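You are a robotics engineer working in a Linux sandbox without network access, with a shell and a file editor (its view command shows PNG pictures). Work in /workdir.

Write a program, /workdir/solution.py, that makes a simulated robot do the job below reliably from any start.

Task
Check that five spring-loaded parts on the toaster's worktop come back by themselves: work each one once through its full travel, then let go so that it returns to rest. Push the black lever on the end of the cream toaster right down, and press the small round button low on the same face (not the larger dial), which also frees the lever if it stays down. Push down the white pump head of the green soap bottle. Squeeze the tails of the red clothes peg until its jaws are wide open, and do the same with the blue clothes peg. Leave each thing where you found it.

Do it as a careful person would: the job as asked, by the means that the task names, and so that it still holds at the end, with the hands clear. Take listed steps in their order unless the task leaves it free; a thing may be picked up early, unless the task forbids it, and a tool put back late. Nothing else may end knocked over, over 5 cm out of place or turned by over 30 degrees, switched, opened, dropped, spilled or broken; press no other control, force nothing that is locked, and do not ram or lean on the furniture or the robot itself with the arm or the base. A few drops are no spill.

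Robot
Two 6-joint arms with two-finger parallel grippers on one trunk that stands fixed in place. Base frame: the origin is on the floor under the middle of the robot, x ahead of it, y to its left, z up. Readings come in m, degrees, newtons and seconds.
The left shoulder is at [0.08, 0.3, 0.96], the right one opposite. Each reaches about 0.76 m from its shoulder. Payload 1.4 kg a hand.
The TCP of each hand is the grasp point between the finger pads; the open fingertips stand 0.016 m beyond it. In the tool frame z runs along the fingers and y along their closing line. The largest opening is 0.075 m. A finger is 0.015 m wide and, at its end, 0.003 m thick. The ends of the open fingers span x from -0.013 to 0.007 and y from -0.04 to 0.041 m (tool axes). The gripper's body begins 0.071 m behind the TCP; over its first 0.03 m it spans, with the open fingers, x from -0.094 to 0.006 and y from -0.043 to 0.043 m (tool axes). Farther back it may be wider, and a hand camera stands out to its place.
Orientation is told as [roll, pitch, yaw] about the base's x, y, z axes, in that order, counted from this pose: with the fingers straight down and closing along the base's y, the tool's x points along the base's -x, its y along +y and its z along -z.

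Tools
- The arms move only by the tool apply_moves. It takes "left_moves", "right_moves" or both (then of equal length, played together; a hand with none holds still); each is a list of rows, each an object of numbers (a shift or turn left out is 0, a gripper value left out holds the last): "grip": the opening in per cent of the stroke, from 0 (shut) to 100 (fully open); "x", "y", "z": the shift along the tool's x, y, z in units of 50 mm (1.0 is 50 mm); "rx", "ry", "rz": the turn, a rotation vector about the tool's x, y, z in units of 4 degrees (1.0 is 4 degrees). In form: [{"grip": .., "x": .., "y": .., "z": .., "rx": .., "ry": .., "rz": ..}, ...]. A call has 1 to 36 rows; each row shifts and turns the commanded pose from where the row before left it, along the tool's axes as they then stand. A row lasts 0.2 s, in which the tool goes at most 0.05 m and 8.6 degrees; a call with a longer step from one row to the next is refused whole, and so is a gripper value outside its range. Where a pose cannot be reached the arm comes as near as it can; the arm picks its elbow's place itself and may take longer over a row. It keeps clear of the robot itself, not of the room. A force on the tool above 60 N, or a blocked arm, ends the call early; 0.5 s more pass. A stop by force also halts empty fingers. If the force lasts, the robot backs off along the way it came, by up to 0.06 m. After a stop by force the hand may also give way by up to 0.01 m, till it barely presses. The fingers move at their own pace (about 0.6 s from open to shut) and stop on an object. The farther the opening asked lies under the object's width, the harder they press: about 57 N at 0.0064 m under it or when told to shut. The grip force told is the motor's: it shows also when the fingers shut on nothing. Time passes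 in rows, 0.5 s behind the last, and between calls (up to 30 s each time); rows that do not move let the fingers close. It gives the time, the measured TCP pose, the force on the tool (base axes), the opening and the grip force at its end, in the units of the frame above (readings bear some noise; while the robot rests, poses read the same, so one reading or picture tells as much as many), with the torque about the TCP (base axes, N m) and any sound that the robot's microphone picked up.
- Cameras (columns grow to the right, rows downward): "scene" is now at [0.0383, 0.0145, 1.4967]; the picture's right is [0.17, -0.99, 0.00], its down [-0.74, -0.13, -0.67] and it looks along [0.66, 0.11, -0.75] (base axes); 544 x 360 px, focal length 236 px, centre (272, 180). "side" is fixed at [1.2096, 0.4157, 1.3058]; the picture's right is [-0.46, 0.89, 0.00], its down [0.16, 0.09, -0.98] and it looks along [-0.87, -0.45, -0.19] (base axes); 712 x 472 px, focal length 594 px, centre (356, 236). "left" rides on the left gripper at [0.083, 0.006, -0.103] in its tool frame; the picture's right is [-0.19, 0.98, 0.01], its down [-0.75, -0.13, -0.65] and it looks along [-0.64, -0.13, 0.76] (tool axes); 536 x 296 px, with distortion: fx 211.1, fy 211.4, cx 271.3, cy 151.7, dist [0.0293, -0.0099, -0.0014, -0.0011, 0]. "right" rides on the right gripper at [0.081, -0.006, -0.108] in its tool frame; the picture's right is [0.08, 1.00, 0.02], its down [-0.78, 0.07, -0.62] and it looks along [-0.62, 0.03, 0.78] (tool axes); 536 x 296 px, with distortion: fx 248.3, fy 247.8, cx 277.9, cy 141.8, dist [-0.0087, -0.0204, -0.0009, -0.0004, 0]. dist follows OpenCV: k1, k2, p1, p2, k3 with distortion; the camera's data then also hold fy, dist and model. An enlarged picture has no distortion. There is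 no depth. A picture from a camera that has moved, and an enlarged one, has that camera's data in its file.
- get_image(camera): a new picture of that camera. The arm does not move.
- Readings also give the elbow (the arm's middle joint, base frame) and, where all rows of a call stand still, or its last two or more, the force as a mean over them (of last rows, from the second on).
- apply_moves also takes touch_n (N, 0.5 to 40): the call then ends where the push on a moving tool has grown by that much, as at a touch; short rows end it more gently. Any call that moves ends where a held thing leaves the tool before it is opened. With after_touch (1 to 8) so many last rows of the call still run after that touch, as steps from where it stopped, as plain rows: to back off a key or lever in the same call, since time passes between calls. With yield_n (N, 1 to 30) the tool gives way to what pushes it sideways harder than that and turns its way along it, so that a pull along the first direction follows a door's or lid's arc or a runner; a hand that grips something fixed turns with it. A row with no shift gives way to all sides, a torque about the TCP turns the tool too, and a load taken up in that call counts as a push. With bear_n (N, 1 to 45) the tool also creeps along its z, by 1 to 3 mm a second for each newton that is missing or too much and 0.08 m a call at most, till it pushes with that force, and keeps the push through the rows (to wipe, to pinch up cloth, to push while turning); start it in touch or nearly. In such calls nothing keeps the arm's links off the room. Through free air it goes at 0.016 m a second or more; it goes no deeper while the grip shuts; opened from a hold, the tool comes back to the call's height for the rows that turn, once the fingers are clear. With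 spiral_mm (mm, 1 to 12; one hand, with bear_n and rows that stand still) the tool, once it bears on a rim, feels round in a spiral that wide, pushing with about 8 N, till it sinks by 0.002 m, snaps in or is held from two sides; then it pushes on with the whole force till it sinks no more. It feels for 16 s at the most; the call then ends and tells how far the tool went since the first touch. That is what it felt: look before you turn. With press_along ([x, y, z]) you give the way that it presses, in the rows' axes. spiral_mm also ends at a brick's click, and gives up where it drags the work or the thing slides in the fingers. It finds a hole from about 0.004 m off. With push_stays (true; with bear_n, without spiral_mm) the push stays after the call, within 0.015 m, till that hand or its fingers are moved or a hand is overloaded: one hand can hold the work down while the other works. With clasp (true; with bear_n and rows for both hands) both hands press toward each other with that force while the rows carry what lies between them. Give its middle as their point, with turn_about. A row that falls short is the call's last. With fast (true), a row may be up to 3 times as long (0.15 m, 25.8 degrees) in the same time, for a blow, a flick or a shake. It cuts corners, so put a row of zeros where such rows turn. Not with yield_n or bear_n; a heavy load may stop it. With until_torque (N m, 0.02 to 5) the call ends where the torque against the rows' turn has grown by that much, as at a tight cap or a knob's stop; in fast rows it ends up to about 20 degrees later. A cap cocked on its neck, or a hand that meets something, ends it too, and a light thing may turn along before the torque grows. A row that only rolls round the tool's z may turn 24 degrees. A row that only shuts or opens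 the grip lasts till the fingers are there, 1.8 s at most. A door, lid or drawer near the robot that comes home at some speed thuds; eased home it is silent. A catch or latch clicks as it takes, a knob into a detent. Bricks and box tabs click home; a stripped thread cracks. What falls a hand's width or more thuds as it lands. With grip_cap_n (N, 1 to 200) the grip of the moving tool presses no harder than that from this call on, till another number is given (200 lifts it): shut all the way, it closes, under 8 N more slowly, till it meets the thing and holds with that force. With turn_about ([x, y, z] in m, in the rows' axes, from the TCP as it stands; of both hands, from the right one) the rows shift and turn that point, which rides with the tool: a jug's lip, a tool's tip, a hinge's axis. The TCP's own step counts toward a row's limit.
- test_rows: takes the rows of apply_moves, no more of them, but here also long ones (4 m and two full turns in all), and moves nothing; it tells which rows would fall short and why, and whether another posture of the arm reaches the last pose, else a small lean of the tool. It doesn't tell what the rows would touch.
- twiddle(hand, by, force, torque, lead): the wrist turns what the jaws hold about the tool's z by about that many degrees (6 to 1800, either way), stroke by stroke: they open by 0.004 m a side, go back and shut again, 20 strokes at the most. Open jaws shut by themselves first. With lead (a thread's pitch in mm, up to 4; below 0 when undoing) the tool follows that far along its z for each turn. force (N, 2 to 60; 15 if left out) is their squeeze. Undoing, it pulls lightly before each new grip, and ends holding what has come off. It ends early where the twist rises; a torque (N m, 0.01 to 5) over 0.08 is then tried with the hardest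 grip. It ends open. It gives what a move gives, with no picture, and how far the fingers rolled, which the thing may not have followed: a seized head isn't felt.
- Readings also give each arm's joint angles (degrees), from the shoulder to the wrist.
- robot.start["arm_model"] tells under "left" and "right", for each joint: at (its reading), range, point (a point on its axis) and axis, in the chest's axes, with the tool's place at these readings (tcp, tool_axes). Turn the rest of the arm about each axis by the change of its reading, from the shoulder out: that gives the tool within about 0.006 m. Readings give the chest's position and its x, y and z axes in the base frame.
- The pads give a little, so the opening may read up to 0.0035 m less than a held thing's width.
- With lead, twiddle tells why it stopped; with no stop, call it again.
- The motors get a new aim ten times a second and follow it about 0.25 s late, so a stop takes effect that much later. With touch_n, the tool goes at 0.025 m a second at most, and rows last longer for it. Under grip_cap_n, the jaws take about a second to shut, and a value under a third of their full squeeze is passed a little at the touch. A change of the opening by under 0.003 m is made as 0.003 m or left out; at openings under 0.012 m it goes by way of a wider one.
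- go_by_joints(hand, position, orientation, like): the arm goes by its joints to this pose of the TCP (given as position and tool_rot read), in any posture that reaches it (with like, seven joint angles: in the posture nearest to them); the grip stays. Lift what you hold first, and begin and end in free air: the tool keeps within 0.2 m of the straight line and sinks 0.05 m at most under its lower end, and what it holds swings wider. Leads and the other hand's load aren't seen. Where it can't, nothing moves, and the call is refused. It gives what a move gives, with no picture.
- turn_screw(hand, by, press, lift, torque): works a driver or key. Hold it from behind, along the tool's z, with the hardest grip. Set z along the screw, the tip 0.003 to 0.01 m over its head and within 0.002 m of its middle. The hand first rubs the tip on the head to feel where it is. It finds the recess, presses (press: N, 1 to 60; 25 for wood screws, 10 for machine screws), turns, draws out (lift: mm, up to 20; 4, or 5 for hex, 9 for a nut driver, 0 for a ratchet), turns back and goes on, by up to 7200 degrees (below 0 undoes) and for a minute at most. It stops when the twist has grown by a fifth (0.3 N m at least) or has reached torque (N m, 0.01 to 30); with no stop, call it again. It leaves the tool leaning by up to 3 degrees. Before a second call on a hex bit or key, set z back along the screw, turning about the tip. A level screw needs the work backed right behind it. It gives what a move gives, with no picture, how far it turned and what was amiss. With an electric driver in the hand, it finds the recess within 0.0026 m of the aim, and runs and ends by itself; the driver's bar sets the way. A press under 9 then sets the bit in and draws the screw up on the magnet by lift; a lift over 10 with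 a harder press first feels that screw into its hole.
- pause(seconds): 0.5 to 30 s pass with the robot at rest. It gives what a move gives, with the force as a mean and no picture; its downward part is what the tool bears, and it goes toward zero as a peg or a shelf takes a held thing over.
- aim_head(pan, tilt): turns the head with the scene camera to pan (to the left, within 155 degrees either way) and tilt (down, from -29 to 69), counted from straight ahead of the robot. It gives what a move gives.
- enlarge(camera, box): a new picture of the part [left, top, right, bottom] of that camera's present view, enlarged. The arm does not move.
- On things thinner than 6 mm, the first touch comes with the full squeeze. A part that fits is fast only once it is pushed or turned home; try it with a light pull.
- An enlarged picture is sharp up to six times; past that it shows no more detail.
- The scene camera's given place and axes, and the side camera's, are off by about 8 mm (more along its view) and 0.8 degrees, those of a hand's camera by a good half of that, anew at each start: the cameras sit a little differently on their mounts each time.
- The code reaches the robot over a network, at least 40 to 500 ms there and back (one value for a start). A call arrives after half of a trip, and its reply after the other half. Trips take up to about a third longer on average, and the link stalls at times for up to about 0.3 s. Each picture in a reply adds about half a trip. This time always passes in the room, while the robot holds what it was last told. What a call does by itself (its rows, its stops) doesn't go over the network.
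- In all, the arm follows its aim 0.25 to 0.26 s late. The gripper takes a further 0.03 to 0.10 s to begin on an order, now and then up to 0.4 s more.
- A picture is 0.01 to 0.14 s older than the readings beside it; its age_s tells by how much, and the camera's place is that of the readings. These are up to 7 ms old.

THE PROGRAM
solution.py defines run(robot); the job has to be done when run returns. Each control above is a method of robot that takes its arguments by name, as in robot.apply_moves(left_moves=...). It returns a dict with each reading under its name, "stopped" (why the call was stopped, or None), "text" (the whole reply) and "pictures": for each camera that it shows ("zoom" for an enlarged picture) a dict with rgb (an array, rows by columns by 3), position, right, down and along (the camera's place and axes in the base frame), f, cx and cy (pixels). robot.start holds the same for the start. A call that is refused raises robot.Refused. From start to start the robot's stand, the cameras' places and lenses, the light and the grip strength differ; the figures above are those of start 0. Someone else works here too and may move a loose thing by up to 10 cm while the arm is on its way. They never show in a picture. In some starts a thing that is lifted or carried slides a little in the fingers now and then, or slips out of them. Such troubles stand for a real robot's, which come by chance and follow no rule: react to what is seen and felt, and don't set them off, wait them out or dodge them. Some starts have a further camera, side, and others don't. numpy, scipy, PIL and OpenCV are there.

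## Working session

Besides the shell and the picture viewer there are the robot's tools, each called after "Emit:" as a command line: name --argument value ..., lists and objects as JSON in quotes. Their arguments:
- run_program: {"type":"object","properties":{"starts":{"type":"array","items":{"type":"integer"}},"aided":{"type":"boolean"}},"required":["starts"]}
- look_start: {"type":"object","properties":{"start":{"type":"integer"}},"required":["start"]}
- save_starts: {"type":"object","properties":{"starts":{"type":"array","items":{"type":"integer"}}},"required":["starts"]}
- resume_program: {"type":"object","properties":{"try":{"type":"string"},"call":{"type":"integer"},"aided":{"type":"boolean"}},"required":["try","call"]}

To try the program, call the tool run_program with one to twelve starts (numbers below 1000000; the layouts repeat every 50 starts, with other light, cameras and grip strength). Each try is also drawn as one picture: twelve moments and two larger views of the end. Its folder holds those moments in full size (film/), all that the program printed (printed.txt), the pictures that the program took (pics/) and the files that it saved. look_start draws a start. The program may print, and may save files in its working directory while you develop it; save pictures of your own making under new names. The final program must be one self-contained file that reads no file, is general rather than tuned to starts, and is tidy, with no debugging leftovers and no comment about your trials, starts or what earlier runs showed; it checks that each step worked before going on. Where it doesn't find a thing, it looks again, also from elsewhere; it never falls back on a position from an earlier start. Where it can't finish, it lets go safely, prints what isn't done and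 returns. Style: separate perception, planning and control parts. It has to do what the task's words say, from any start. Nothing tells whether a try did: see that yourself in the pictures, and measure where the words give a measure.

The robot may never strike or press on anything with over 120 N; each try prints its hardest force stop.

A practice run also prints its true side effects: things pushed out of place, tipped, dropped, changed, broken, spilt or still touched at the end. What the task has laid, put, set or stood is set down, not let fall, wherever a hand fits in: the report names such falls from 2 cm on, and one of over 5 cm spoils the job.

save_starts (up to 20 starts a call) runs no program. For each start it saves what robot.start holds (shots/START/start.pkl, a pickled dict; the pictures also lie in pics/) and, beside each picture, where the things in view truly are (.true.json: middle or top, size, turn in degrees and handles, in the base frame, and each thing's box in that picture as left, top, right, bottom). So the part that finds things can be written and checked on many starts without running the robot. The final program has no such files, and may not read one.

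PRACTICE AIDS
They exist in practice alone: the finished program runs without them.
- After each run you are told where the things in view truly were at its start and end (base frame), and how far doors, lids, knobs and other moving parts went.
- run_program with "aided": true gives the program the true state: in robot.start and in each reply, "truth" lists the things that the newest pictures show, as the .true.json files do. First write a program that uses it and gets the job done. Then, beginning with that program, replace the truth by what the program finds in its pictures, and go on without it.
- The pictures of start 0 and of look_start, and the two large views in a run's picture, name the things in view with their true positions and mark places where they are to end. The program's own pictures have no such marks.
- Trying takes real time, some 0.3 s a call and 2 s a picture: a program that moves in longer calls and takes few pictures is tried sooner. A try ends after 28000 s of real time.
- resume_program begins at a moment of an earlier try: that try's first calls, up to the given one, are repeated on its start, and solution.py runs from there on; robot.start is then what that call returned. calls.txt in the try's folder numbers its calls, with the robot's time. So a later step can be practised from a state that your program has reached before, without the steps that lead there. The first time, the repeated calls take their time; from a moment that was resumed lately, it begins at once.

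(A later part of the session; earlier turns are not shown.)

```bash
cd /workdir && cat src/a_shapes.py src/b_percept.py
```

```text
"""Works the toaster lever, its button, the soap pump and two clothes pegs once each.

The head camera finds each thing. The hand camera then fits the thing's shape, which also
tells how far the arm truly lies from its readings. The joints are soft, so a part is pressed
by aiming the joints past their place by just the angles that give the wanted force.

Parts: geometry, shapes, perception, planning, control, the job. Units: m, rad, N.
"""
import itertools
from dataclasses import dataclass

import cv2
import numpy as np
from scipy.linalg import block_diag
from scipy.spatial.transform import Rotation

# ------------------------------------------------------------------------------ geometry

DEG = np.pi / 180
X_AXIS, Y_AXIS, UP = np.eye(3)
FINGERS_DOWN = np.diag([-1.0, 1.0, -1.0])


class Setback(Exception):
    """A step did not work out; it may be tried again after a new look."""


def unit(vectors):
    return vectors / np.linalg.norm(vectors, axis=-1, keepdims=True)


def rotation(axis, angles):
    """Rotation matrices about one axis, for one angle or an array of them."""
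    cross = np.cross(np.eye(3), axis)
    angles = np.asarray(angles, float)[..., None, None]
    return np.eye(3) + np.sin(angles) * cross + (1 - np.cos(angles)) * (cross @ cross)


def rotation_vector(matrices):
    vectors = Rotation.from_matrix(matrices.reshape(-1, 3, 3)).as_rotvec()
    return vectors.reshape(matrices.shape[:-1])


def turned(matrices, vectors):
    return np.einsum("...ij,...j->...i", matrices, vectors)


def hand_axes(heading, lean, roll=0.0, tip_over=0.0):
    """Tool axes: fingers leaning from straight down toward a heading, tipped sideways, rolled."""
    return (rotation(UP, heading) @ rotation(X_AXIS, tip_over) @ rotation(-Y_AXIS, lean)
            @ FINGERS_DOWN @ rotation(UP, roll))


def grid(*values):
    """All combinations of the values, one in a row; for three pairs, the corners of a box."""
    return np.array(list(itertools.product(*values)), float)


def rounded_box(xs, ys, zs, radius):
    corners = grid(*[(low + radius, high - radius) for low, high in (xs, ys, zs)])
    ball = np.array([unit(d) for d in grid(*[(-1, 0, 1)] * 3) if d.any()])
    return (corners[:, None] + radius * ball).reshape(-1, 3)


def lathed(profile):
    """Points of a round solid about z, from (radius, height) pairs."""
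    angles = np.arange(0, 360, 12) * DEG
    return np.array([(r * np.cos(a), r * np.sin(a), z) for r, z in profile for a in angles])


def box_distance(points, corners):
    outside = np.maximum(corners.min(0) - points, points - corners.max(0))
    return np.linalg.norm(np.maximum(outside, 0), axis=-1) + np.minimum(outside.max(-1), 0)


# -------------------------------------------------------------------------------- shapes

PLACE, HEIGHT, YAW, SCALE, TRAVEL = slice(0, 3), 2, 3, 4, 5


class Thing:
    """A thing on the worktop. Its state is x, y, z, yaw, scale and its sprung part's travel."""

    RESTS = (0.0,)
    SIZES = (1.0,)
    REPEATABLE_TRAVEL = np.inf
    CRISP_SHARE = 0.6

    def __init__(self, name, *colours):
        self.name, self.colours = name, colours
        self.state = None

    def to_base(self, points, state=None):
        state = self.state if state is None else state
        return state[PLACE] + state[SCALE] * np.asarray(points) @ rotation(UP, state[YAW]).T

    def to_local(self, points):
        return (points - self.state[PLACE]) @ rotation(UP, self.state[YAW]) / self.state[SCALE]

    def forward(self):
        return rotation(UP, self.state[YAW])[:, 0]

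    def corners(self, state=None):
        """Points all round its coloured pieces, in the base frame."""
        state = self.state if state is None else state
        return self.to_base(np.vstack(sum(self.layers(state[TRAVEL]), [])), state)

    def marks(self, travel):
        """A few points from each of its coloured pieces, in the base frame."""
        pieces = sum(self.layers(travel), [])
        return self.to_base(np.vstack([piece[::len(piece) // 8] for piece in pieces]))

    def distance(self, points):
        local = self.to_local(points)
        return np.min([box_distance(local, block) for block in self.blocks()], axis=0)

    def blocks(self):
        return self.layers(self.state[TRAVEL])[0]

    def layers(self, travel):
        """For each of its colours, the convex pieces that show it."""
        raise NotImplementedError


class Toaster(Thing):
    """Origin on the worktop under the middle of the end face; x points into the toaster."""

    STROKE = 0.076
    RESTS = (0.0, STROKE)
    BODY = grid((0, 0.27), (-0.085, 0.085), (0, 0.19))
    SLOT = np.vstack([grid((-0.0012, -0.0006), (-0.0035, 0.0035), [0.0724]),
                      grid((-0.0012, 0.0037), (-0.0035, 0.0035), [0.16])])
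    LEVER = rounded_box((-0.0247, -0.0036), (-0.0165, 0.0165), (0.1527, 0.163), 0.003)
    BUTTON = lathed([(0.0054, -0.004), (0.0064, -0.003), (0.0064, 0)])[:, ::-1] + (0, 0.03, 0.038)
    DIAL = lathed([(0.0111, -0.01), (0.0117, -0.001)])[:, ::-1] + (0, -0.03, 0.038)
    SPOT = np.array([-0.016, 0, 0.163])
    BUTTON_FACE = np.array([-0.004, 0.03, 0.038])
    BLOB_MIDDLES = (BUTTON.mean(0), DIAL.mean(0))
    BLOB_AREA = (0.5e-4, 10e-4)
    YAWS = np.arange(-100, 61, 8) * DEG
    SPREAD = (0.02, 0.02, 0.02, 6 * DEG, 0, 0.002)

    def layers(self, travel):
        return [[self.SLOT, self.LEVER - travel * UP, self.BUTTON, self.DIAL]]

    def blocks(self):
        return super().blocks() + [self.BODY]


class Bottle(Thing):
    """Origin under the middle of the bottle; x points along the spout."""

    STROKE = 0.016
    REPEATABLE_TRAVEL = 0.008   # more than a stroke and a half would leave a puddle
    RADIUS, TOP = 0.032, 0.135
    BODY = lathed([(0.03, 0), (0.0315, 0.004), (RADIUS, 0.105), (0.0303, 0.1105), (0.013, 0.1245)])
    HEAD = rounded_box((-0.014, 0.05), (-0.012, 0.012), (0.1585, 0.1705), 0.004)
    SPOT = np.array([0.004, 0, 0.1705])
    BLOB_MIDDLES = (np.array([0, 0, 0.07]),)
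    BLOB_AREA = (15e-4, 120e-4)
    YAWS = (0.0,)
    SPREAD = (0.02, 0.02, 0.02, 6 * DEG, 0, 0.003)
    CRISP_SHARE = 0.42

    def layers(self, travel):
        return [[self.BODY], [self.HEAD - travel * UP]]

    def distance(self, points):
        local = self.to_local(points)
        section = np.stack([np.hypot(local[..., 0], local[..., 1]), local[..., 2]], axis=-1)
        body = box_distance(section, grid((-self.RADIUS, self.RADIUS), (0, self.TOP)))
        return np.minimum(body, box_distance(local, self.HEAD))


class Peg(Thing):
    """Origin under the pivot; x points to the tails."""

    STROKE = 16 * DEG
    TAIL, TAIL_WIDTH, THICKNESS = 0.038, 0.018, 0.0095
    SQUEEZED_WIDTH = (0.004, 0.0092)
    HALF = np.array([(x, y, z) for z in (0, 0.0095) for x, y in [
        (-0.034, 0), (-0.034, 0.004), (0.038, 0.009), (0.038, 0.0065), (0, 0.0011)]])
    BLOB_MIDDLES = (np.array([0.003, 0, 0.005]),)
    BLOB_AREA = (2e-4, 20e-4)
    YAWS = np.arange(0, 360, 10) * DEG
    SIZES = (0.94, 1.02, 1.1)
    CRISP_SHARE = 0.55
    SPREAD = (0.02, 0.02, 0, 4 * DEG, 0.03, 2 * DEG)

    def layers(self, travel):
        half = self.HALF @ rotation(UP, travel / 2)
        return [[half, half * (1, -1, 1)]]


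# The gripper in its tool frame; y of a finger counts from its pad.
FINGER_END = np.vstack([grid((-0.006, 0.0055), (0.0002, 0.0028), [0.0148]),
                        grid((-0.028, 0.0058), (0.0004, 0.0072), [-0.0112])])
FINGER_ROOT = np.vstack([FINGER_END[4:], grid((-0.094, 0.006), (0, 0.028), [-0.058, -0.07])])
GRIPPER_BODY = grid((-0.094, 0.006), (-0.045, 0.045), (-0.087, -0.066))
PAD_EDGE = np.vstack([np.linspace(a, b, 20) for a, b in itertools.pairwise(
    [(0.007, 0, -0.01), (0.007, 0, 0.016), (-0.006, 0, 0.016), (-0.022, 0, -0.003)])])
FINGER_BACK = np.array([-0.003, 0.0042, 0.007])
FULL_GAP = 0.075

# Balls (x, y, z, radius) that cover a finger, its end first, and the rest of the gripper.
FINGER_BALLS = np.array([(0.003, 0.001, 0.012, 0.004), (-0.006, 0.001, 0.011, 0.004),
                         (0, 0.004, -0.02, 0.007), (-0.025, 0.004, -0.017, 0.006),
                         (-0.003, 0.011, -0.042, 0.01), (-0.045, 0.008, -0.038, 0.009),
                         (-0.002, 0.02, -0.063, 0.009), (-0.045, 0.02, -0.06, 0.009),
                         (-0.07, 0.015, -0.055, 0.009), (-0.087, 0.018, -0.063, 0.009)])
BODY_BALLS = np.vstack([grid((-0.004, -0.044, -0.084), (-0.033, 0, 0.033), [-0.077], [0.012]),
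                        grid([-0.044], [0], (-0.11, -0.14, -0.175), [0.034]),
                        [(-0.08, 0, -0.1, 0.02)]])


def both_fingers(points, gap):
    outer = points + (0, gap / 2, 0)
    return [outer, outer * (1, -1, 1)]


# ---------------------------------------------------------------------------- perception

class View:
    """A picture with its pinhole camera."""

    def __init__(self, picture):
        self.rgb = np.asarray(picture["rgb"], np.float32)
        self.size = np.array(self.rgb.shape[1::-1])
        self.origin = np.array(picture["position"], float)
        self.axes = np.column_stack([picture[key] for key in ("right", "down", "along")])
        self.focal = picture["f"]
        self.centre = np.array([picture["cx"], picture["cy"]]) - 0.5
        self.tones = {}

    def project(self, points, camera=None):
        """Pixels of points; camera is (origin, axes) where it differs from the picture's data."""
        origin, axes = camera or (self.origin, self.axes)
        seen = (points - origin) @ axes
        return self.centre + self.focal * seen[..., :2] / np.maximum(seen[..., 2:], 0.01)

    def draw(self, thing, state, camera=None):
        """The pixels of the thing's pieces, layer by layer."""
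        return [[self.project(thing.to_base(piece, state), camera) for piece in layer]
                for layer in thing.layers(state[TRAVEL])]

    def on_level(self, pixel, height):
        ray = self.axes @ np.append((pixel - self.centre) / self.focal, 1)
        return self.origin + ray * (height - self.origin[2]) / min(ray[2], -1e-3)

    def box_round(self, pixels, margin):
        """A box in the picture's own proportions that holds the pixels, for an enlargement."""
        low = np.clip(pixels.min(0) - margin, 0, self.size)
        high = np.clip(pixels.max(0) + margin, 0, self.size)
        half = self.size / 2 * np.clip(((high - low) / self.size).max(), 1 / 6, 1)
        middle = np.clip((low + high) / 2, half, self.size - half)
        return [int(round(v)) for v in np.concatenate([middle - half, middle + half])]

    def tone(self, colour):
        """How much each pixel is of that colour, from about 0 to 1, whatever the light."""
        if colour not in self.tones:
            rgb = cv2.GaussianBlur(self.rgb, (0, 0), 0.7)
            bright = rgb.max(-1)
            light = cv2.morphologyEx(bright, cv2.MORPH_CLOSE, np.ones((121, 121), np.uint8))
            light = cv2.blur(np.maximum(light, 0.7 * np.percentile(bright, 80)), (41, 41)) + 1
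            red, green, blue = np.moveaxis(rgb, -1, 0) / light
            redness = excess(red, green)
            self.tones = {"black": np.clip(1.3 - 1.6 * bright / light, 0, 1),
                          "white": rgb.min(-1) / light,
                          "red": np.clip(0.2 + 4 * (redness - np.median(redness)), -0.2, 1),
                          "green": np.clip(0.3 + 4.5 * excess(green, np.maximum(red, blue)), -0.3, 1),
                          "blue": np.clip(0.55 + 2.2 * excess(blue, red), -0.2, 1)}
        return self.tones[colour]


def excess(channel, other):
    return (channel - other) / (channel + other + 0.1)


def paint(size, shapes):
    """A mask of the convex hulls of sets of pixels."""
    mask = np.zeros(tuple(size[::-1]), np.uint8)
    for pixels in shapes:
        hull = cv2.convexHull(np.round(pixels * 8).astype(np.int32))
        cv2.fillConvexPoly(mask, hull, 1, shift=3)
    return mask


def sample(image, pixels):
    pixels = np.asarray(pixels, np.float32)
    return cv2.remap(image, pixels[..., 0], pixels[..., 1], cv2.INTER_LINEAR,
                     borderMode=cv2.BORDER_REPLICATE)


def best_shifts(tone, candidates, reach, grain=1):
    """For each set of shapes, the best contrast across its outline within reach pixels, and where.

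    grain is the number of pixels by which the shapes may miss the edges and still count.
    """
    tone = cv2.resize(tone, None, fx=1 / grain, fy=1 / grain, interpolation=cv2.INTER_AREA)
    size, reach, found = np.array(tone.shape[::-1]), int(reach / grain), []
    for shapes in candidates:
        shapes = [(shape + 0.5) / grain - 0.5 for shape in shapes]
        low = np.clip(np.vstack(shapes).min(0), -reach, size).astype(int) - 8
        high = np.clip(np.vstack(shapes).max(0), 0, size + reach).astype(int) + 9
        mask = paint(high - low, [shape - low for shape in shapes]).astype(np.float32)
        pattern = cv2.GaussianBlur(mask, (0, 0), 1) - cv2.GaussianBlur(mask, (0, 0), 3)
        window = cv2.getRectSubPix(tone, tuple(map(int, high - low + 2 * reach)),
                                   tuple(map(float, (low + high - 1) / 2)))
        _, score, _, corner = cv2.minMaxLoc(cv2.matchTemplate(window, pattern, cv2.TM_CCORR))
        found.append((score / ((pattern * mask).sum() + 1), grain * (np.array(corner) - reach)))
    return tuple(map(np.array, zip(*found)))


def outline(shapes, hidden):
    """Points along the visible outline of overlapping convex shapes.

    Gives the matrix that makes these points from the shapes' stacked pixels, and their normals.
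    """
    pixels, size = np.vstack(shapes), np.array(hidden.shape[::-1])
    firsts = np.cumsum([0] + [len(shape) for shape in shapes])
    blends, normals = [], []
    for first, shape in zip(firsts, shapes):
        corners = first + cv2.convexHull(shape.astype(np.float32), returnPoints=False).ravel()
        following = np.roll(corners, -1)
        sides = pixels[following] - pixels[corners]
        ends = np.cumsum(np.append(0, np.linalg.norm(sides, axis=1)))
        along = np.arange(0.5, ends[-1], max(2.5, ends[-1] / 300))
        share, side = np.modf(np.interp(along, ends, np.arange(len(ends))))
        side, rows = side.astype(int), np.arange(len(along))
        blend = np.zeros((len(along), len(pixels)))
        blend[rows, corners[side]] = 1 - share
        blend[rows, following[side]] = share
        blends.append(blend)
        normals.append(unit(sides[side])[:, ::-1] * (1, -1))
    blend, normals = np.vstack(blends), np.vstack(normals)
    beside = np.round(blend @ pixels + 2.5 * normals).astype(int)
    keep = ((beside > 5) & (beside < size - 6)).all(1)
    covered = paint(size, shapes) | hidden
    keep[keep] = covered[beside[keep, 1], beside[keep, 0]] == 0
    return blend[keep], normals[keep]


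def nearest_edges(tone, points, normals, reach):
    """How far along each normal the tone falls most steeply, and whether it clearly does."""
    if not len(points):
        return np.zeros(0), np.zeros(0, bool)
    steps = np.arange(-reach - 1.5, reach + 1.6, 0.5)
    profiles = sample(tone, points[:, None] + steps[:, None] * normals[:, None])
    falls, steps = profiles[:, :-4] - profiles[:, 4:], steps[2:-2]
    best = 1 + (falls * np.exp(-0.7 * (steps / reach) ** 2))[:, 1:-1].argmax(1)
    before, peak, after = (falls[np.arange(len(best)), best + k] for k in (-1, 0, 1))
    fraction = np.clip((after - before) / np.maximum(4 * peak - 2 * (before + after), 1e-6), -1, 1)
    return steps[best] + 0.5 * fraction, peak > 0.1


def match_outline(tones, layers, hidden, reach):
    """The outline of layers of shapes, the last in front, and how it misses their tones' edges."""
    parts = []
    for tone, shapes in zip(tones[::-1], layers[::-1]):
        blend, normals = outline(shapes, hidden)
        parts.append((blend, normals, *nearest_edges(tone, blend @ np.vstack(shapes), normals, reach)))
        hidden = hidden | cv2.dilate(paint(hidden.shape[::-1], shapes), np.ones((5, 5)))
    blends, *rest = zip(*parts[::-1])
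    return block_diag(*blends), *map(np.concatenate, rest)


def share_met(fit):
    return fit[1]


def fit_outline(tones, draw, guess, spread, reach, grain, hidden=None):
    """Adjusts numbers till the layers that draw(numbers) gives lie on the edges of their tones.

    spread tells how far each number may well be from the guess, and reach by how many pixels
    the shapes may be off. Gives the numbers and the share of the outline that met an edge.
    """
    hidden = np.zeros(tones[0].shape, np.uint8) if hidden is None else hidden
    free = np.diag(spread)[np.asarray(spread) > 0]

    def pixels(change):
        return np.vstack(sum(draw(guess + change @ free), []))

    def settle(change, shift):
        for search in np.geomspace(3 + 4 * grain, 2.5, 9):
            layers = [[shape + shift for shape in layer] for layer in draw(guess + change @ free)]
            blend, normals, misses, clear = match_outline(tones, layers, hidden, search)
            if len(normals) < 25:
                return guess, 0.0
            weights = clear / (1 + (3 * misses / search) ** 2) * min(1.0, 100 / len(misses))
            moves = np.array([pixels(change + 0.01 * way) for way in np.eye(len(free))])
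            slopes = (blend @ (moves - pixels(change)) * normals).sum(-1) / 0.01
            change = change + np.linalg.solve(slopes * weights @ slopes.T + np.eye(len(free)),
                                              slopes * weights @ (misses + normals @ shift) - change)
            shift = np.zeros(2)
        return guess + change @ free, np.mean(clear & (np.abs(misses) < 2))

    changes = np.random.default_rng(0).normal(size=(20 * grain, len(free)))
    changes[0] = 0
    visible = np.where(hidden, np.median(tones[0]), tones[0])
    scores, shifts = best_shifts(visible, [draw(numbers)[0] for numbers in guess + changes @ free],
                                 reach, grain)
    return max((settle(changes[i], shifts[i]) for i in np.argsort(-scores)[:grain]),
               key=share_met)


def fit_in_view(view, thing, guess, reach):
    """The best fit in a picture by the head camera, from each of the sizes the thing comes in."""
    tones = [view.tone(colour) for colour in thing.colours]
    guesses = np.tile(guess, (len(thing.SIZES), 1))
    guesses[:, SCALE] = thing.SIZES
    return max((fit_outline(tones, lambda state: view.draw(thing, state), each, thing.SPREAD,
                            reach, 1 + reach // 20) for each in guesses), key=share_met)


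def likely_states(view, thing, worktop):
    """States that put the thing on blobs of its colour within the arms' reach, the best first."""
    tone = view.tone(thing.colours[0])
    coloured = tone > np.median(tone) + 0.42
    _, _, stats, middles = cv2.connectedComponentsWithStats(coloured.astype(np.uint8))
    found = []
    for area, pixel in zip(stats[1:, cv2.CC_STAT_AREA], middles[1:]):
        spots = [view.on_level(pixel, worktop + middle[2]) for middle in thing.BLOB_MIDDLES]
        pixel_size = (spots[0] - view.origin) @ view.axes[:, 2] / view.focal
        if np.hypot(*spots[0][:2]) > 0.9 or not (
                thing.BLOB_AREA[0] < area * pixel_size ** 2 < thing.BLOB_AREA[1]):
            continue
        states = [np.append(spot - rotation(UP, yaw) @ middle, (yaw, 1, travel))
                  for spot, middle in zip(spots, thing.BLOB_MIDDLES)
                  for yaw in thing.YAWS for travel in thing.RESTS]
        scores, _ = best_shifts(tone, [view.draw(thing, state)[0] for state in states],
                                2 + area ** 0.5 / 5)
        found += [(scores[i], states[i]) for i in np.argsort(-scores)[:2]]
    return [state for score, state in sorted(found, key=lambda pair: -pair[0])[:6] if score > 0.08]


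def with_spout(view, bottle, guess):
    """A bottle's state with the yaw in which its white head points."""
    state, _ = fit_outline([view.tone("green")], lambda numbers: view.draw(bottle, numbers)[:1],
                           guess, (0.02, 0.02, 0.01, 0, 0, 0), 12, 1)
    states = np.tile(state, (60, 1))
    states[:, YAW] = np.arange(0, 360, 6) * DEG
    scores, _ = best_shifts(view.tone("white"), [view.draw(bottle, each)[1] for each in states], 2)
    return states[scores.argmax()]


def sightings(view, thing, worktop):
    """States in which the thing fits an overview picture, the best first."""
    guesses = likely_states(view, thing, worktop)
    if isinstance(thing, Bottle):
        guesses = [with_spout(view, thing, guess) for guess in guesses]
    fits = sorted((fit_in_view(view, thing, guess, 12) for guess in guesses), key=share_met)[::-1]
    return [state for state, met in fits[:2] if met > thing.CRISP_SHARE]


def fit_mount(view, mount, gap):
    """The hand camera's true place on the tool, from the fingertips that it sees."""
    (origin, axes), tone = mount, view.tone("black")

    def draw(place, piece=None):
        fingers = both_fingers(FINGER_END if piece is None else piece, gap)
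        return [view.project(finger, (place, axes)) for finger in fingers]
    _, shifts = best_shifts(tone, [draw(origin) + draw(origin, FINGER_ROOT)], 60, 3)
    origin = origin - axes[:, :2] @ shifts[0] * (-origin @ axes[:, 2]) / view.focal
    for grain in (3, 1, 1):
        hidden = cv2.dilate(paint(view.size, draw(origin, FINGER_ROOT)), np.ones((11, 11)))
        origin, met = fit_outline([tone], lambda place: [draw(place)], origin, [0.005] * 3, 0,
                                  grain, hidden)
    return (origin, axes), met


def gripper_mask(view, mount, gap):
    pieces = both_fingers(FINGER_END, gap) + both_fingers(FINGER_ROOT, gap) + [GRIPPER_BODY]
    mask = paint(view.size, [view.project(piece, mount) for piece in pieces])
    return cv2.dilate(mask, np.ones((2 * int(view.focal / 100) + 3,) * 2, np.uint8))
```

```bash
cd /workdir && cat src/c_plan.py
```

```text
# ------------------------------------------------------------------------------ planning

ELBOW, WRIST, SWIVEL = 2, 3, 4


class ArmModel:
    """One arm's kinematics and bulk. All methods take one posture or an array of postures."""

    STRAIGHTEST_ELBOW = 26 * DEG
    STIFFNESS = np.array([80.0, 80, 80, 10, 10, 10])
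    MOST_SHIFT, MOST_TWIST, MOST_FORCE = 0.208, 38 * DEG, 48

    def __init__(self, start, side):
        data = start["arm_model"][side]
        chest, chest_axes = np.array(start["chest position"]), np.array(start["chest axes"])
        self.used = [i for i, axis in enumerate(data["axis"]) if any(axis)]
        self.reference = np.array(data["at"])[self.used] * DEG
        self.points = chest + np.array(data["point"])[self.used] @ chest_axes
        self.hinges = unit(np.array(data["axis"])[self.used] @ chest_axes)
        self.tcp, self.axes = read_pose(start, side)
        self.low, self.high = (np.array(data["range"])[self.used] + (2, -2)).T * DEG
        self.low[ELBOW] = self.STRAIGHTEST_ELBOW
        self.wide_view = View(start["pictures"][side])
        self.mount = ((self.wide_view.origin - self.tcp) @ self.axes,
                      self.axes.T @ self.wide_view.axes)

    def chain(self, joints):
        """The TCP, the tool's axes, and a point and the direction of each joint's axis."""
        turn, shift, points, hinges = np.eye(3), np.zeros(joints.shape[:-1] + (3,)), [], []
        for i, (point, hinge) in enumerate(zip(self.points, self.hinges)):
            points.append(turn @ point + shift)
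            turn = turn @ rotation(hinge, joints[..., i] - self.reference[i])
            hinges.append(turn @ hinge)
            shift = points[-1] - turn @ point
        return turn @ self.tcp + shift, turn @ self.axes, np.stack(points, -2), np.stack(hinges, -2)

    def pose(self, joints, tool_point=np.zeros(3)):
        tcp, axes, _, _ = self.chain(joints)
        return tcp + turned(axes, tool_point), axes

    def camera(self, joints):
        origin, axes = self.pose(joints, self.mount[0])
        return origin, axes @ self.mount[1]

    def lead(self, joints, tool_point, force):
        """The angles by which the joints' aim has to lead for the tool point to push with a force."""
        tcp, axes, points, hinges = self.chain(joints)
        point = tcp + turned(axes, tool_point)
        return np.cross(hinges, point[..., None, :] - points) @ force / self.STIFFNESS

    def strength(self, joints, tool_point, direction):
        """The most force along a direction that the soft joints bear in a posture."""
        forces = np.arange(self.MOST_FORCE) + 1
        aims = joints + np.multiply.outer(forces, self.lead(joints, tool_point, direction))
        (place, axes), (aimed_places, aimed_axes) = self.pose(joints), self.pose(aims)
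        shifts = np.linalg.norm(aimed_places - place, axis=-1)
        twists = np.linalg.norm(rotation_vector(aimed_axes @ np.swapaxes(axes, -1, -2)), axis=-1)
        in_range = ((aims >= self.low) & (aims <= self.high)).all(-1)
        return (in_range & (shifts < self.MOST_SHIFT) & (twists < self.MOST_TWIST)).sum(0)

    def solve(self, place, axes, tool_point, seed, margin=0.0):
        """Joints that bring the tool point to a place, and whether the axes are met as well.

        At the end of the reach the axes give way before the place does.
        """
        joints = np.broadcast_to(seed, axes.shape[:-2] + (6,))
        low, high = self.low + margin, self.high - margin
        for weight in np.geomspace(0.3, 0.02, 24):
            tcp, now, points, hinges = self.chain(joints)
            point = tcp + turned(now, tool_point)
            miss, twist = place - point, rotation_vector(axes @ np.swapaxes(now, -1, -2))
            slopes = np.concatenate([np.cross(hinges, point[..., None, :] - points),
                                     weight * hinges], -1)
            error = np.concatenate([miss, weight * twist], -1)[..., None]
            for _ in range(2):
                normal = slopes @ np.swapaxes(slopes, -1, -2) + (0.05 * weight) ** 2 * np.eye(6)
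                step = np.linalg.solve(normal, slopes @ error)[..., 0]
                stuck = ((joints <= low) & (step < 0)) | ((joints >= high) & (step > 0))
                slopes = slopes * ~stuck[..., None]
            step /= np.maximum(1, np.abs(step).max(-1, keepdims=True) / 0.4)
            joints = np.clip(joints + step, low, high)
        met = (np.linalg.norm(miss, axis=-1) < 0.001) & (np.linalg.norm(twist, axis=-1) < DEG)
        return joints, met

    def balls(self, joints, gap):
        """Centres and radii of balls that cover hand and forearm; the first four: fingertips."""
        fingers = np.stack(both_fingers(FINGER_BALLS[:, :3], gap), 1).reshape(-1, 3)
        housing = self.mount[0] - 0.013 * self.mount[1][:, 2]
        stalk = np.linspace(housing, (-0.015, 0, housing[2]), 6)
        tcp, axes, points, hinges = self.chain(joints)
        hand = np.vstack([fingers, BODY_BALLS[:, :3], stalk]) @ np.swapaxes(axes, -1, -2)
        elbow, wrist, motor = points[..., 2, :], points[..., 3, :], points[..., 4, :]
        motor = motor + 0.6 * hinges[..., 4, :] * (
            (motor - wrist) * hinges[..., 4, :]).sum(-1, keepdims=True)
        links = [motor] + [wrist + share * (elbow - wrist) for share in (0, 0.25, 0.5)]
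        radii = np.concatenate([np.repeat(FINGER_BALLS[:, 3], 2), BODY_BALLS[:, 3],
                                [0.019] + [0.008] * 5, [0.04] * 4])
        return np.concatenate([tcp[..., None, :] + hand, np.stack(links, -2)], -2), radii

    def share_in_view(self, joints, points, gap):
        """How much of the points the hand camera would show beside the fingers."""
        view, (origin, axes) = self.wide_view, self.camera(joints)
        clear = 1.0 - gripper_mask(view, self.mount, gap).astype(np.float32)
        clear = cv2.blur(np.pad(clear[12:-12, 12:-12], 12), (15, 15))
        return sample(clear, view.project(points, (origin[..., None, :], axes))).mean(-1)


def read_pose(readings, side):
    turn = Rotation.from_euler("xyz", readings[side + "_tool_rot"], degrees=True).as_matrix()
    return np.array(readings[side + "_position"]), turn @ FINGERS_DOWN


class Worktop:
    """What is known of the worktop and of the things on it."""

    USUAL_HEIGHT = 0.9
    COOKWARE = grid((-0.08, 0.5), (0.04, 0.5), (0, 0.095))    # room left to pans, from the bottle

    def __init__(self):
        self.height = self.USUAL_HEIGHT
        self.toaster = Toaster("toaster", "black")
        self.bottle = Bottle("soap bottle", "green", "white")
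        self.pegs = [Peg("red peg", "red"), Peg("blue peg", "blue")]
        self.things = [self.toaster, self.bottle, *self.pegs]

    def clearance(self, model, joints, gap, target=None):
        """The room round the arm. Near a target, the fingertips may touch it and the worktop."""
        centres, radii = model.balls(joints, gap)
        room = centres[..., 2] - self.height
        if target is not None:
            room = np.minimum(room, target.distance(centres))
            room[..., :4] = np.inf
            room[..., 4:8] += 0.012
        for thing in self.things:
            if thing is not target and thing.state is not None:
                room = np.minimum(room, thing.distance(centres))
        if self.bottle.state is not None:
            room = np.minimum(room, box_distance(centres - self.bottle.state[PLACE], self.COOKWARE))
        return (room - radii).min(-1)


@dataclass
class Contact:
    """Where a thing is to be touched, with the ways in which the hand might be held for it."""
    thing: Thing
    spot: np.ndarray        # in the thing's frame
    direction: np.ndarray   # of the last move, in the thing's frame
    stroke: float
    gap: float
    axes: np.ndarray
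    tool_points: np.ndarray
    costs: np.ndarray


@dataclass
class Approach:
    """One way of making a contact. Its places follow what is known of the thing."""
    contact: Contact
    axes: np.ndarray
    tool_point: np.ndarray
    standoff: np.ndarray = None     # from the contact to the place for the first look

    def direction(self):
        return rotation(UP, self.contact.thing.state[YAW]) @ self.contact.direction

    def place(self, short_by=0.0):
        return self.contact.thing.to_base(self.contact.spot) - short_by * self.direction()

    def lookout(self):
        return self.place() + self.standoff


def leaning_contact(thing):
    """Ways to lay the shut fingers on a part. Level and swung aside, the wrist bears the most."""
    heading, lean, roll = grid(range(-100, 101, 4), (74, 78, 82, 86, 90), (-90, 90)).T * DEG
    axes = hand_axes(heading, lean, roll)
    tool_points = FINGER_BACK - 2 * FINGER_BACK * Y_AXIS * (axes[:, 2, 1:2] > 0)
    costs = ((lean / DEG - 82) / 10) ** 2
    return Contact(thing, thing.SPOT, -UP, thing.STROKE, 0.0, axes, tool_points, costs)


def poking_contact(toaster):
    """Ways to press the button with the end of the shut fingers."""
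    heading, lean, roll = grid(range(-60, 41, 10), range(30, 86, 5), range(-90, 91, 15)).T * DEG
    axes = hand_axes(heading, lean, roll)
    push = toaster.forward() @ axes
    leading = np.exp(push @ PAD_EDGE.T / 0.001)
    tool_points = leading @ PAD_EDGE / leading.sum(1, keepdims=True)
    costs = 4 * (1 - push[:, 2]) ** 2 + 4 * np.minimum(push[:, 0], 0) ** 2 + push[:, 1] ** 4
    return Contact(toaster, toaster.BUTTON_FACE, X_AXIS, 0.0, 0.0, axes, tool_points, costs)


def pinching_contact(peg, overlap):
    """Ways to stand the fingers beside a peg so that they cover only the ends of its tails."""
    flip, askew, lean, tip_over = grid((0, 180), range(-15, 16, 5), range(-28, 45, 4),
                                       range(-20, 21, 4)).T * DEG
    axes = hand_axes(peg.state[YAW] + flip + askew, lean, tip_over=tip_over)
    in_peg = rotation(UP, -peg.state[YAW]) @ axes
    edge = PAD_EDGE @ np.swapaxes(in_peg, -1, -2)
    lowest = edge[..., 2].min(1)
    beside = edge[..., 2] < lowest[:, None] + peg.THICKNESS
    inmost = edge[np.arange(len(edge)), np.where(beside, edge[..., 0], np.inf).argmin(1)]
    tool_points = turned(np.swapaxes(in_peg, -1, -2), np.column_stack([inmost[:, :2], lowest]))
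    costs = (askew / DEG / 10) ** 2 + (tip_over / DEG / 7) ** 2 + ((lean / DEG - 5) / 28) ** 2
    spot = (peg.TAIL - overlap / peg.state[SCALE]) * X_AXIS
    return Contact(peg, spot, -UP, 0.0, peg.TAIL_WIDTH + 0.018, axes, tool_points, costs)


def shortfall(value, wanted):
    return np.maximum(1 - value / wanted, 0) ** 2


def best_approach(worktop, model, seed, contact, tried_axes):
    """The cost, the approach and its lookout posture that suit an arm best."""
    thing, every = contact.thing, Approach(contact, contact.axes, contact.tool_points)
    costs, joints = contact.costs.copy(), np.tile(seed, (len(contact.costs), 1))
    for axes in tried_axes:
        costs += 2 * shortfall(np.linalg.norm(rotation_vector(contact.axes @ axes.T), axis=1), 1)
    for depth in (contact.stroke, -0.02):
        left = np.flatnonzero(np.isfinite(costs))
        if not len(left):
            return np.inf, None, None
        joints[left], met = model.solve(every.place(-depth), contact.axes[left],
                                        contact.tool_points[left], joints[left], margin=6 * DEG)
        room = worktop.clearance(model, joints[left], contact.gap, thing)
        marks = thing.marks(thing.state[TRAVEL] + max(depth, 0))
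        costs[left] += np.where(met & (room > 0.005), 8 * shortfall(room, 0.025), np.inf)
        costs[left] += 3 * shortfall(model.share_in_view(joints[left], marks, contact.gap), 1)
        if contact.stroke:
            strength = model.strength(joints[left], contact.tool_points[left], every.direction())
            costs[left] += 0.4 * (model.MOST_FORCE - strength)
            costs[left] += 6 * shortfall(np.sin(joints[left, SWIVEL]), 0.5)
    plans = []
    for i in np.argsort(costs)[:5]:
        approach = Approach(contact, contact.axes[i], contact.tool_points[i])
        cost, approach.standoff, posture = best_lookout(worktop, model, joints[i], approach)
        plans.append((costs[i] + cost, approach, posture))
    return min(plans, key=lambda plan: plan[0])


def best_lookout(worktop, model, near, approach):
    """The cost, standoff and posture of a place well clear of all from which the thing is seen."""
    contact, across = approach.contact, np.linspace(-0.05, 0.05, 5)
    standoffs = grid(across, across, (0.02, 0.04, 0.07)) - 0.03 * approach.direction()
    joints, met = model.solve(approach.place() + standoffs,
                              np.tile(approach.axes, (len(standoffs), 1, 1)), approach.tool_point,
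                              near, margin=6 * DEG)
    marks = contact.thing.marks(contact.thing.state[TRAVEL])
    costs = (12 * shortfall(worktop.clearance(model, joints, contact.gap), 0.055)
             + 12 * shortfall(worktop.clearance(model, (joints + near) / 2, contact.gap), 0.025)
             + 3 * shortfall(model.share_in_view(joints, marks, contact.gap), 1)
             + 5 * np.linalg.norm(standoffs, axis=1) + 0.5 * ~met)
    best = costs.argmin()
    return costs[best], standoffs[best], joints[best]


def route(worktop, model, start, goal, gap):
    """Postures along a smooth curve from start to goal, bowed away from what is in between."""
    share = np.linspace(0, 1, 30)[:, None]
    bows = np.zeros((1, 6))
    for count, size in ((150, 20), (80, 8)):
        jitter = np.random.default_rng(0).normal(0, size * DEG, (count, 6))
        bows = np.vstack([bows, bows + jitter])
        paths = start + share * (goal - start) + 4 * share * (1 - share) * bows[:, None]
        paths = np.clip(paths, np.min([model.low + 5 * DEG, start, goal], 0),
                        np.max([model.high - 5 * DEG, start, goal], 0))
        room = worktop.clearance(model, paths, gap)
        best = (100 * (np.maximum(1 - room / 0.06, 0) ** 3).mean(1) + (bows ** 2).sum(1)).argmin()
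        bows = bows[[best]]
    if room[best].min() < min(0.015, room[best, 0] - 0.004, room[best, -1] - 0.004):
        raise Setback("no clear way for the arm")
    return paths[best]
```

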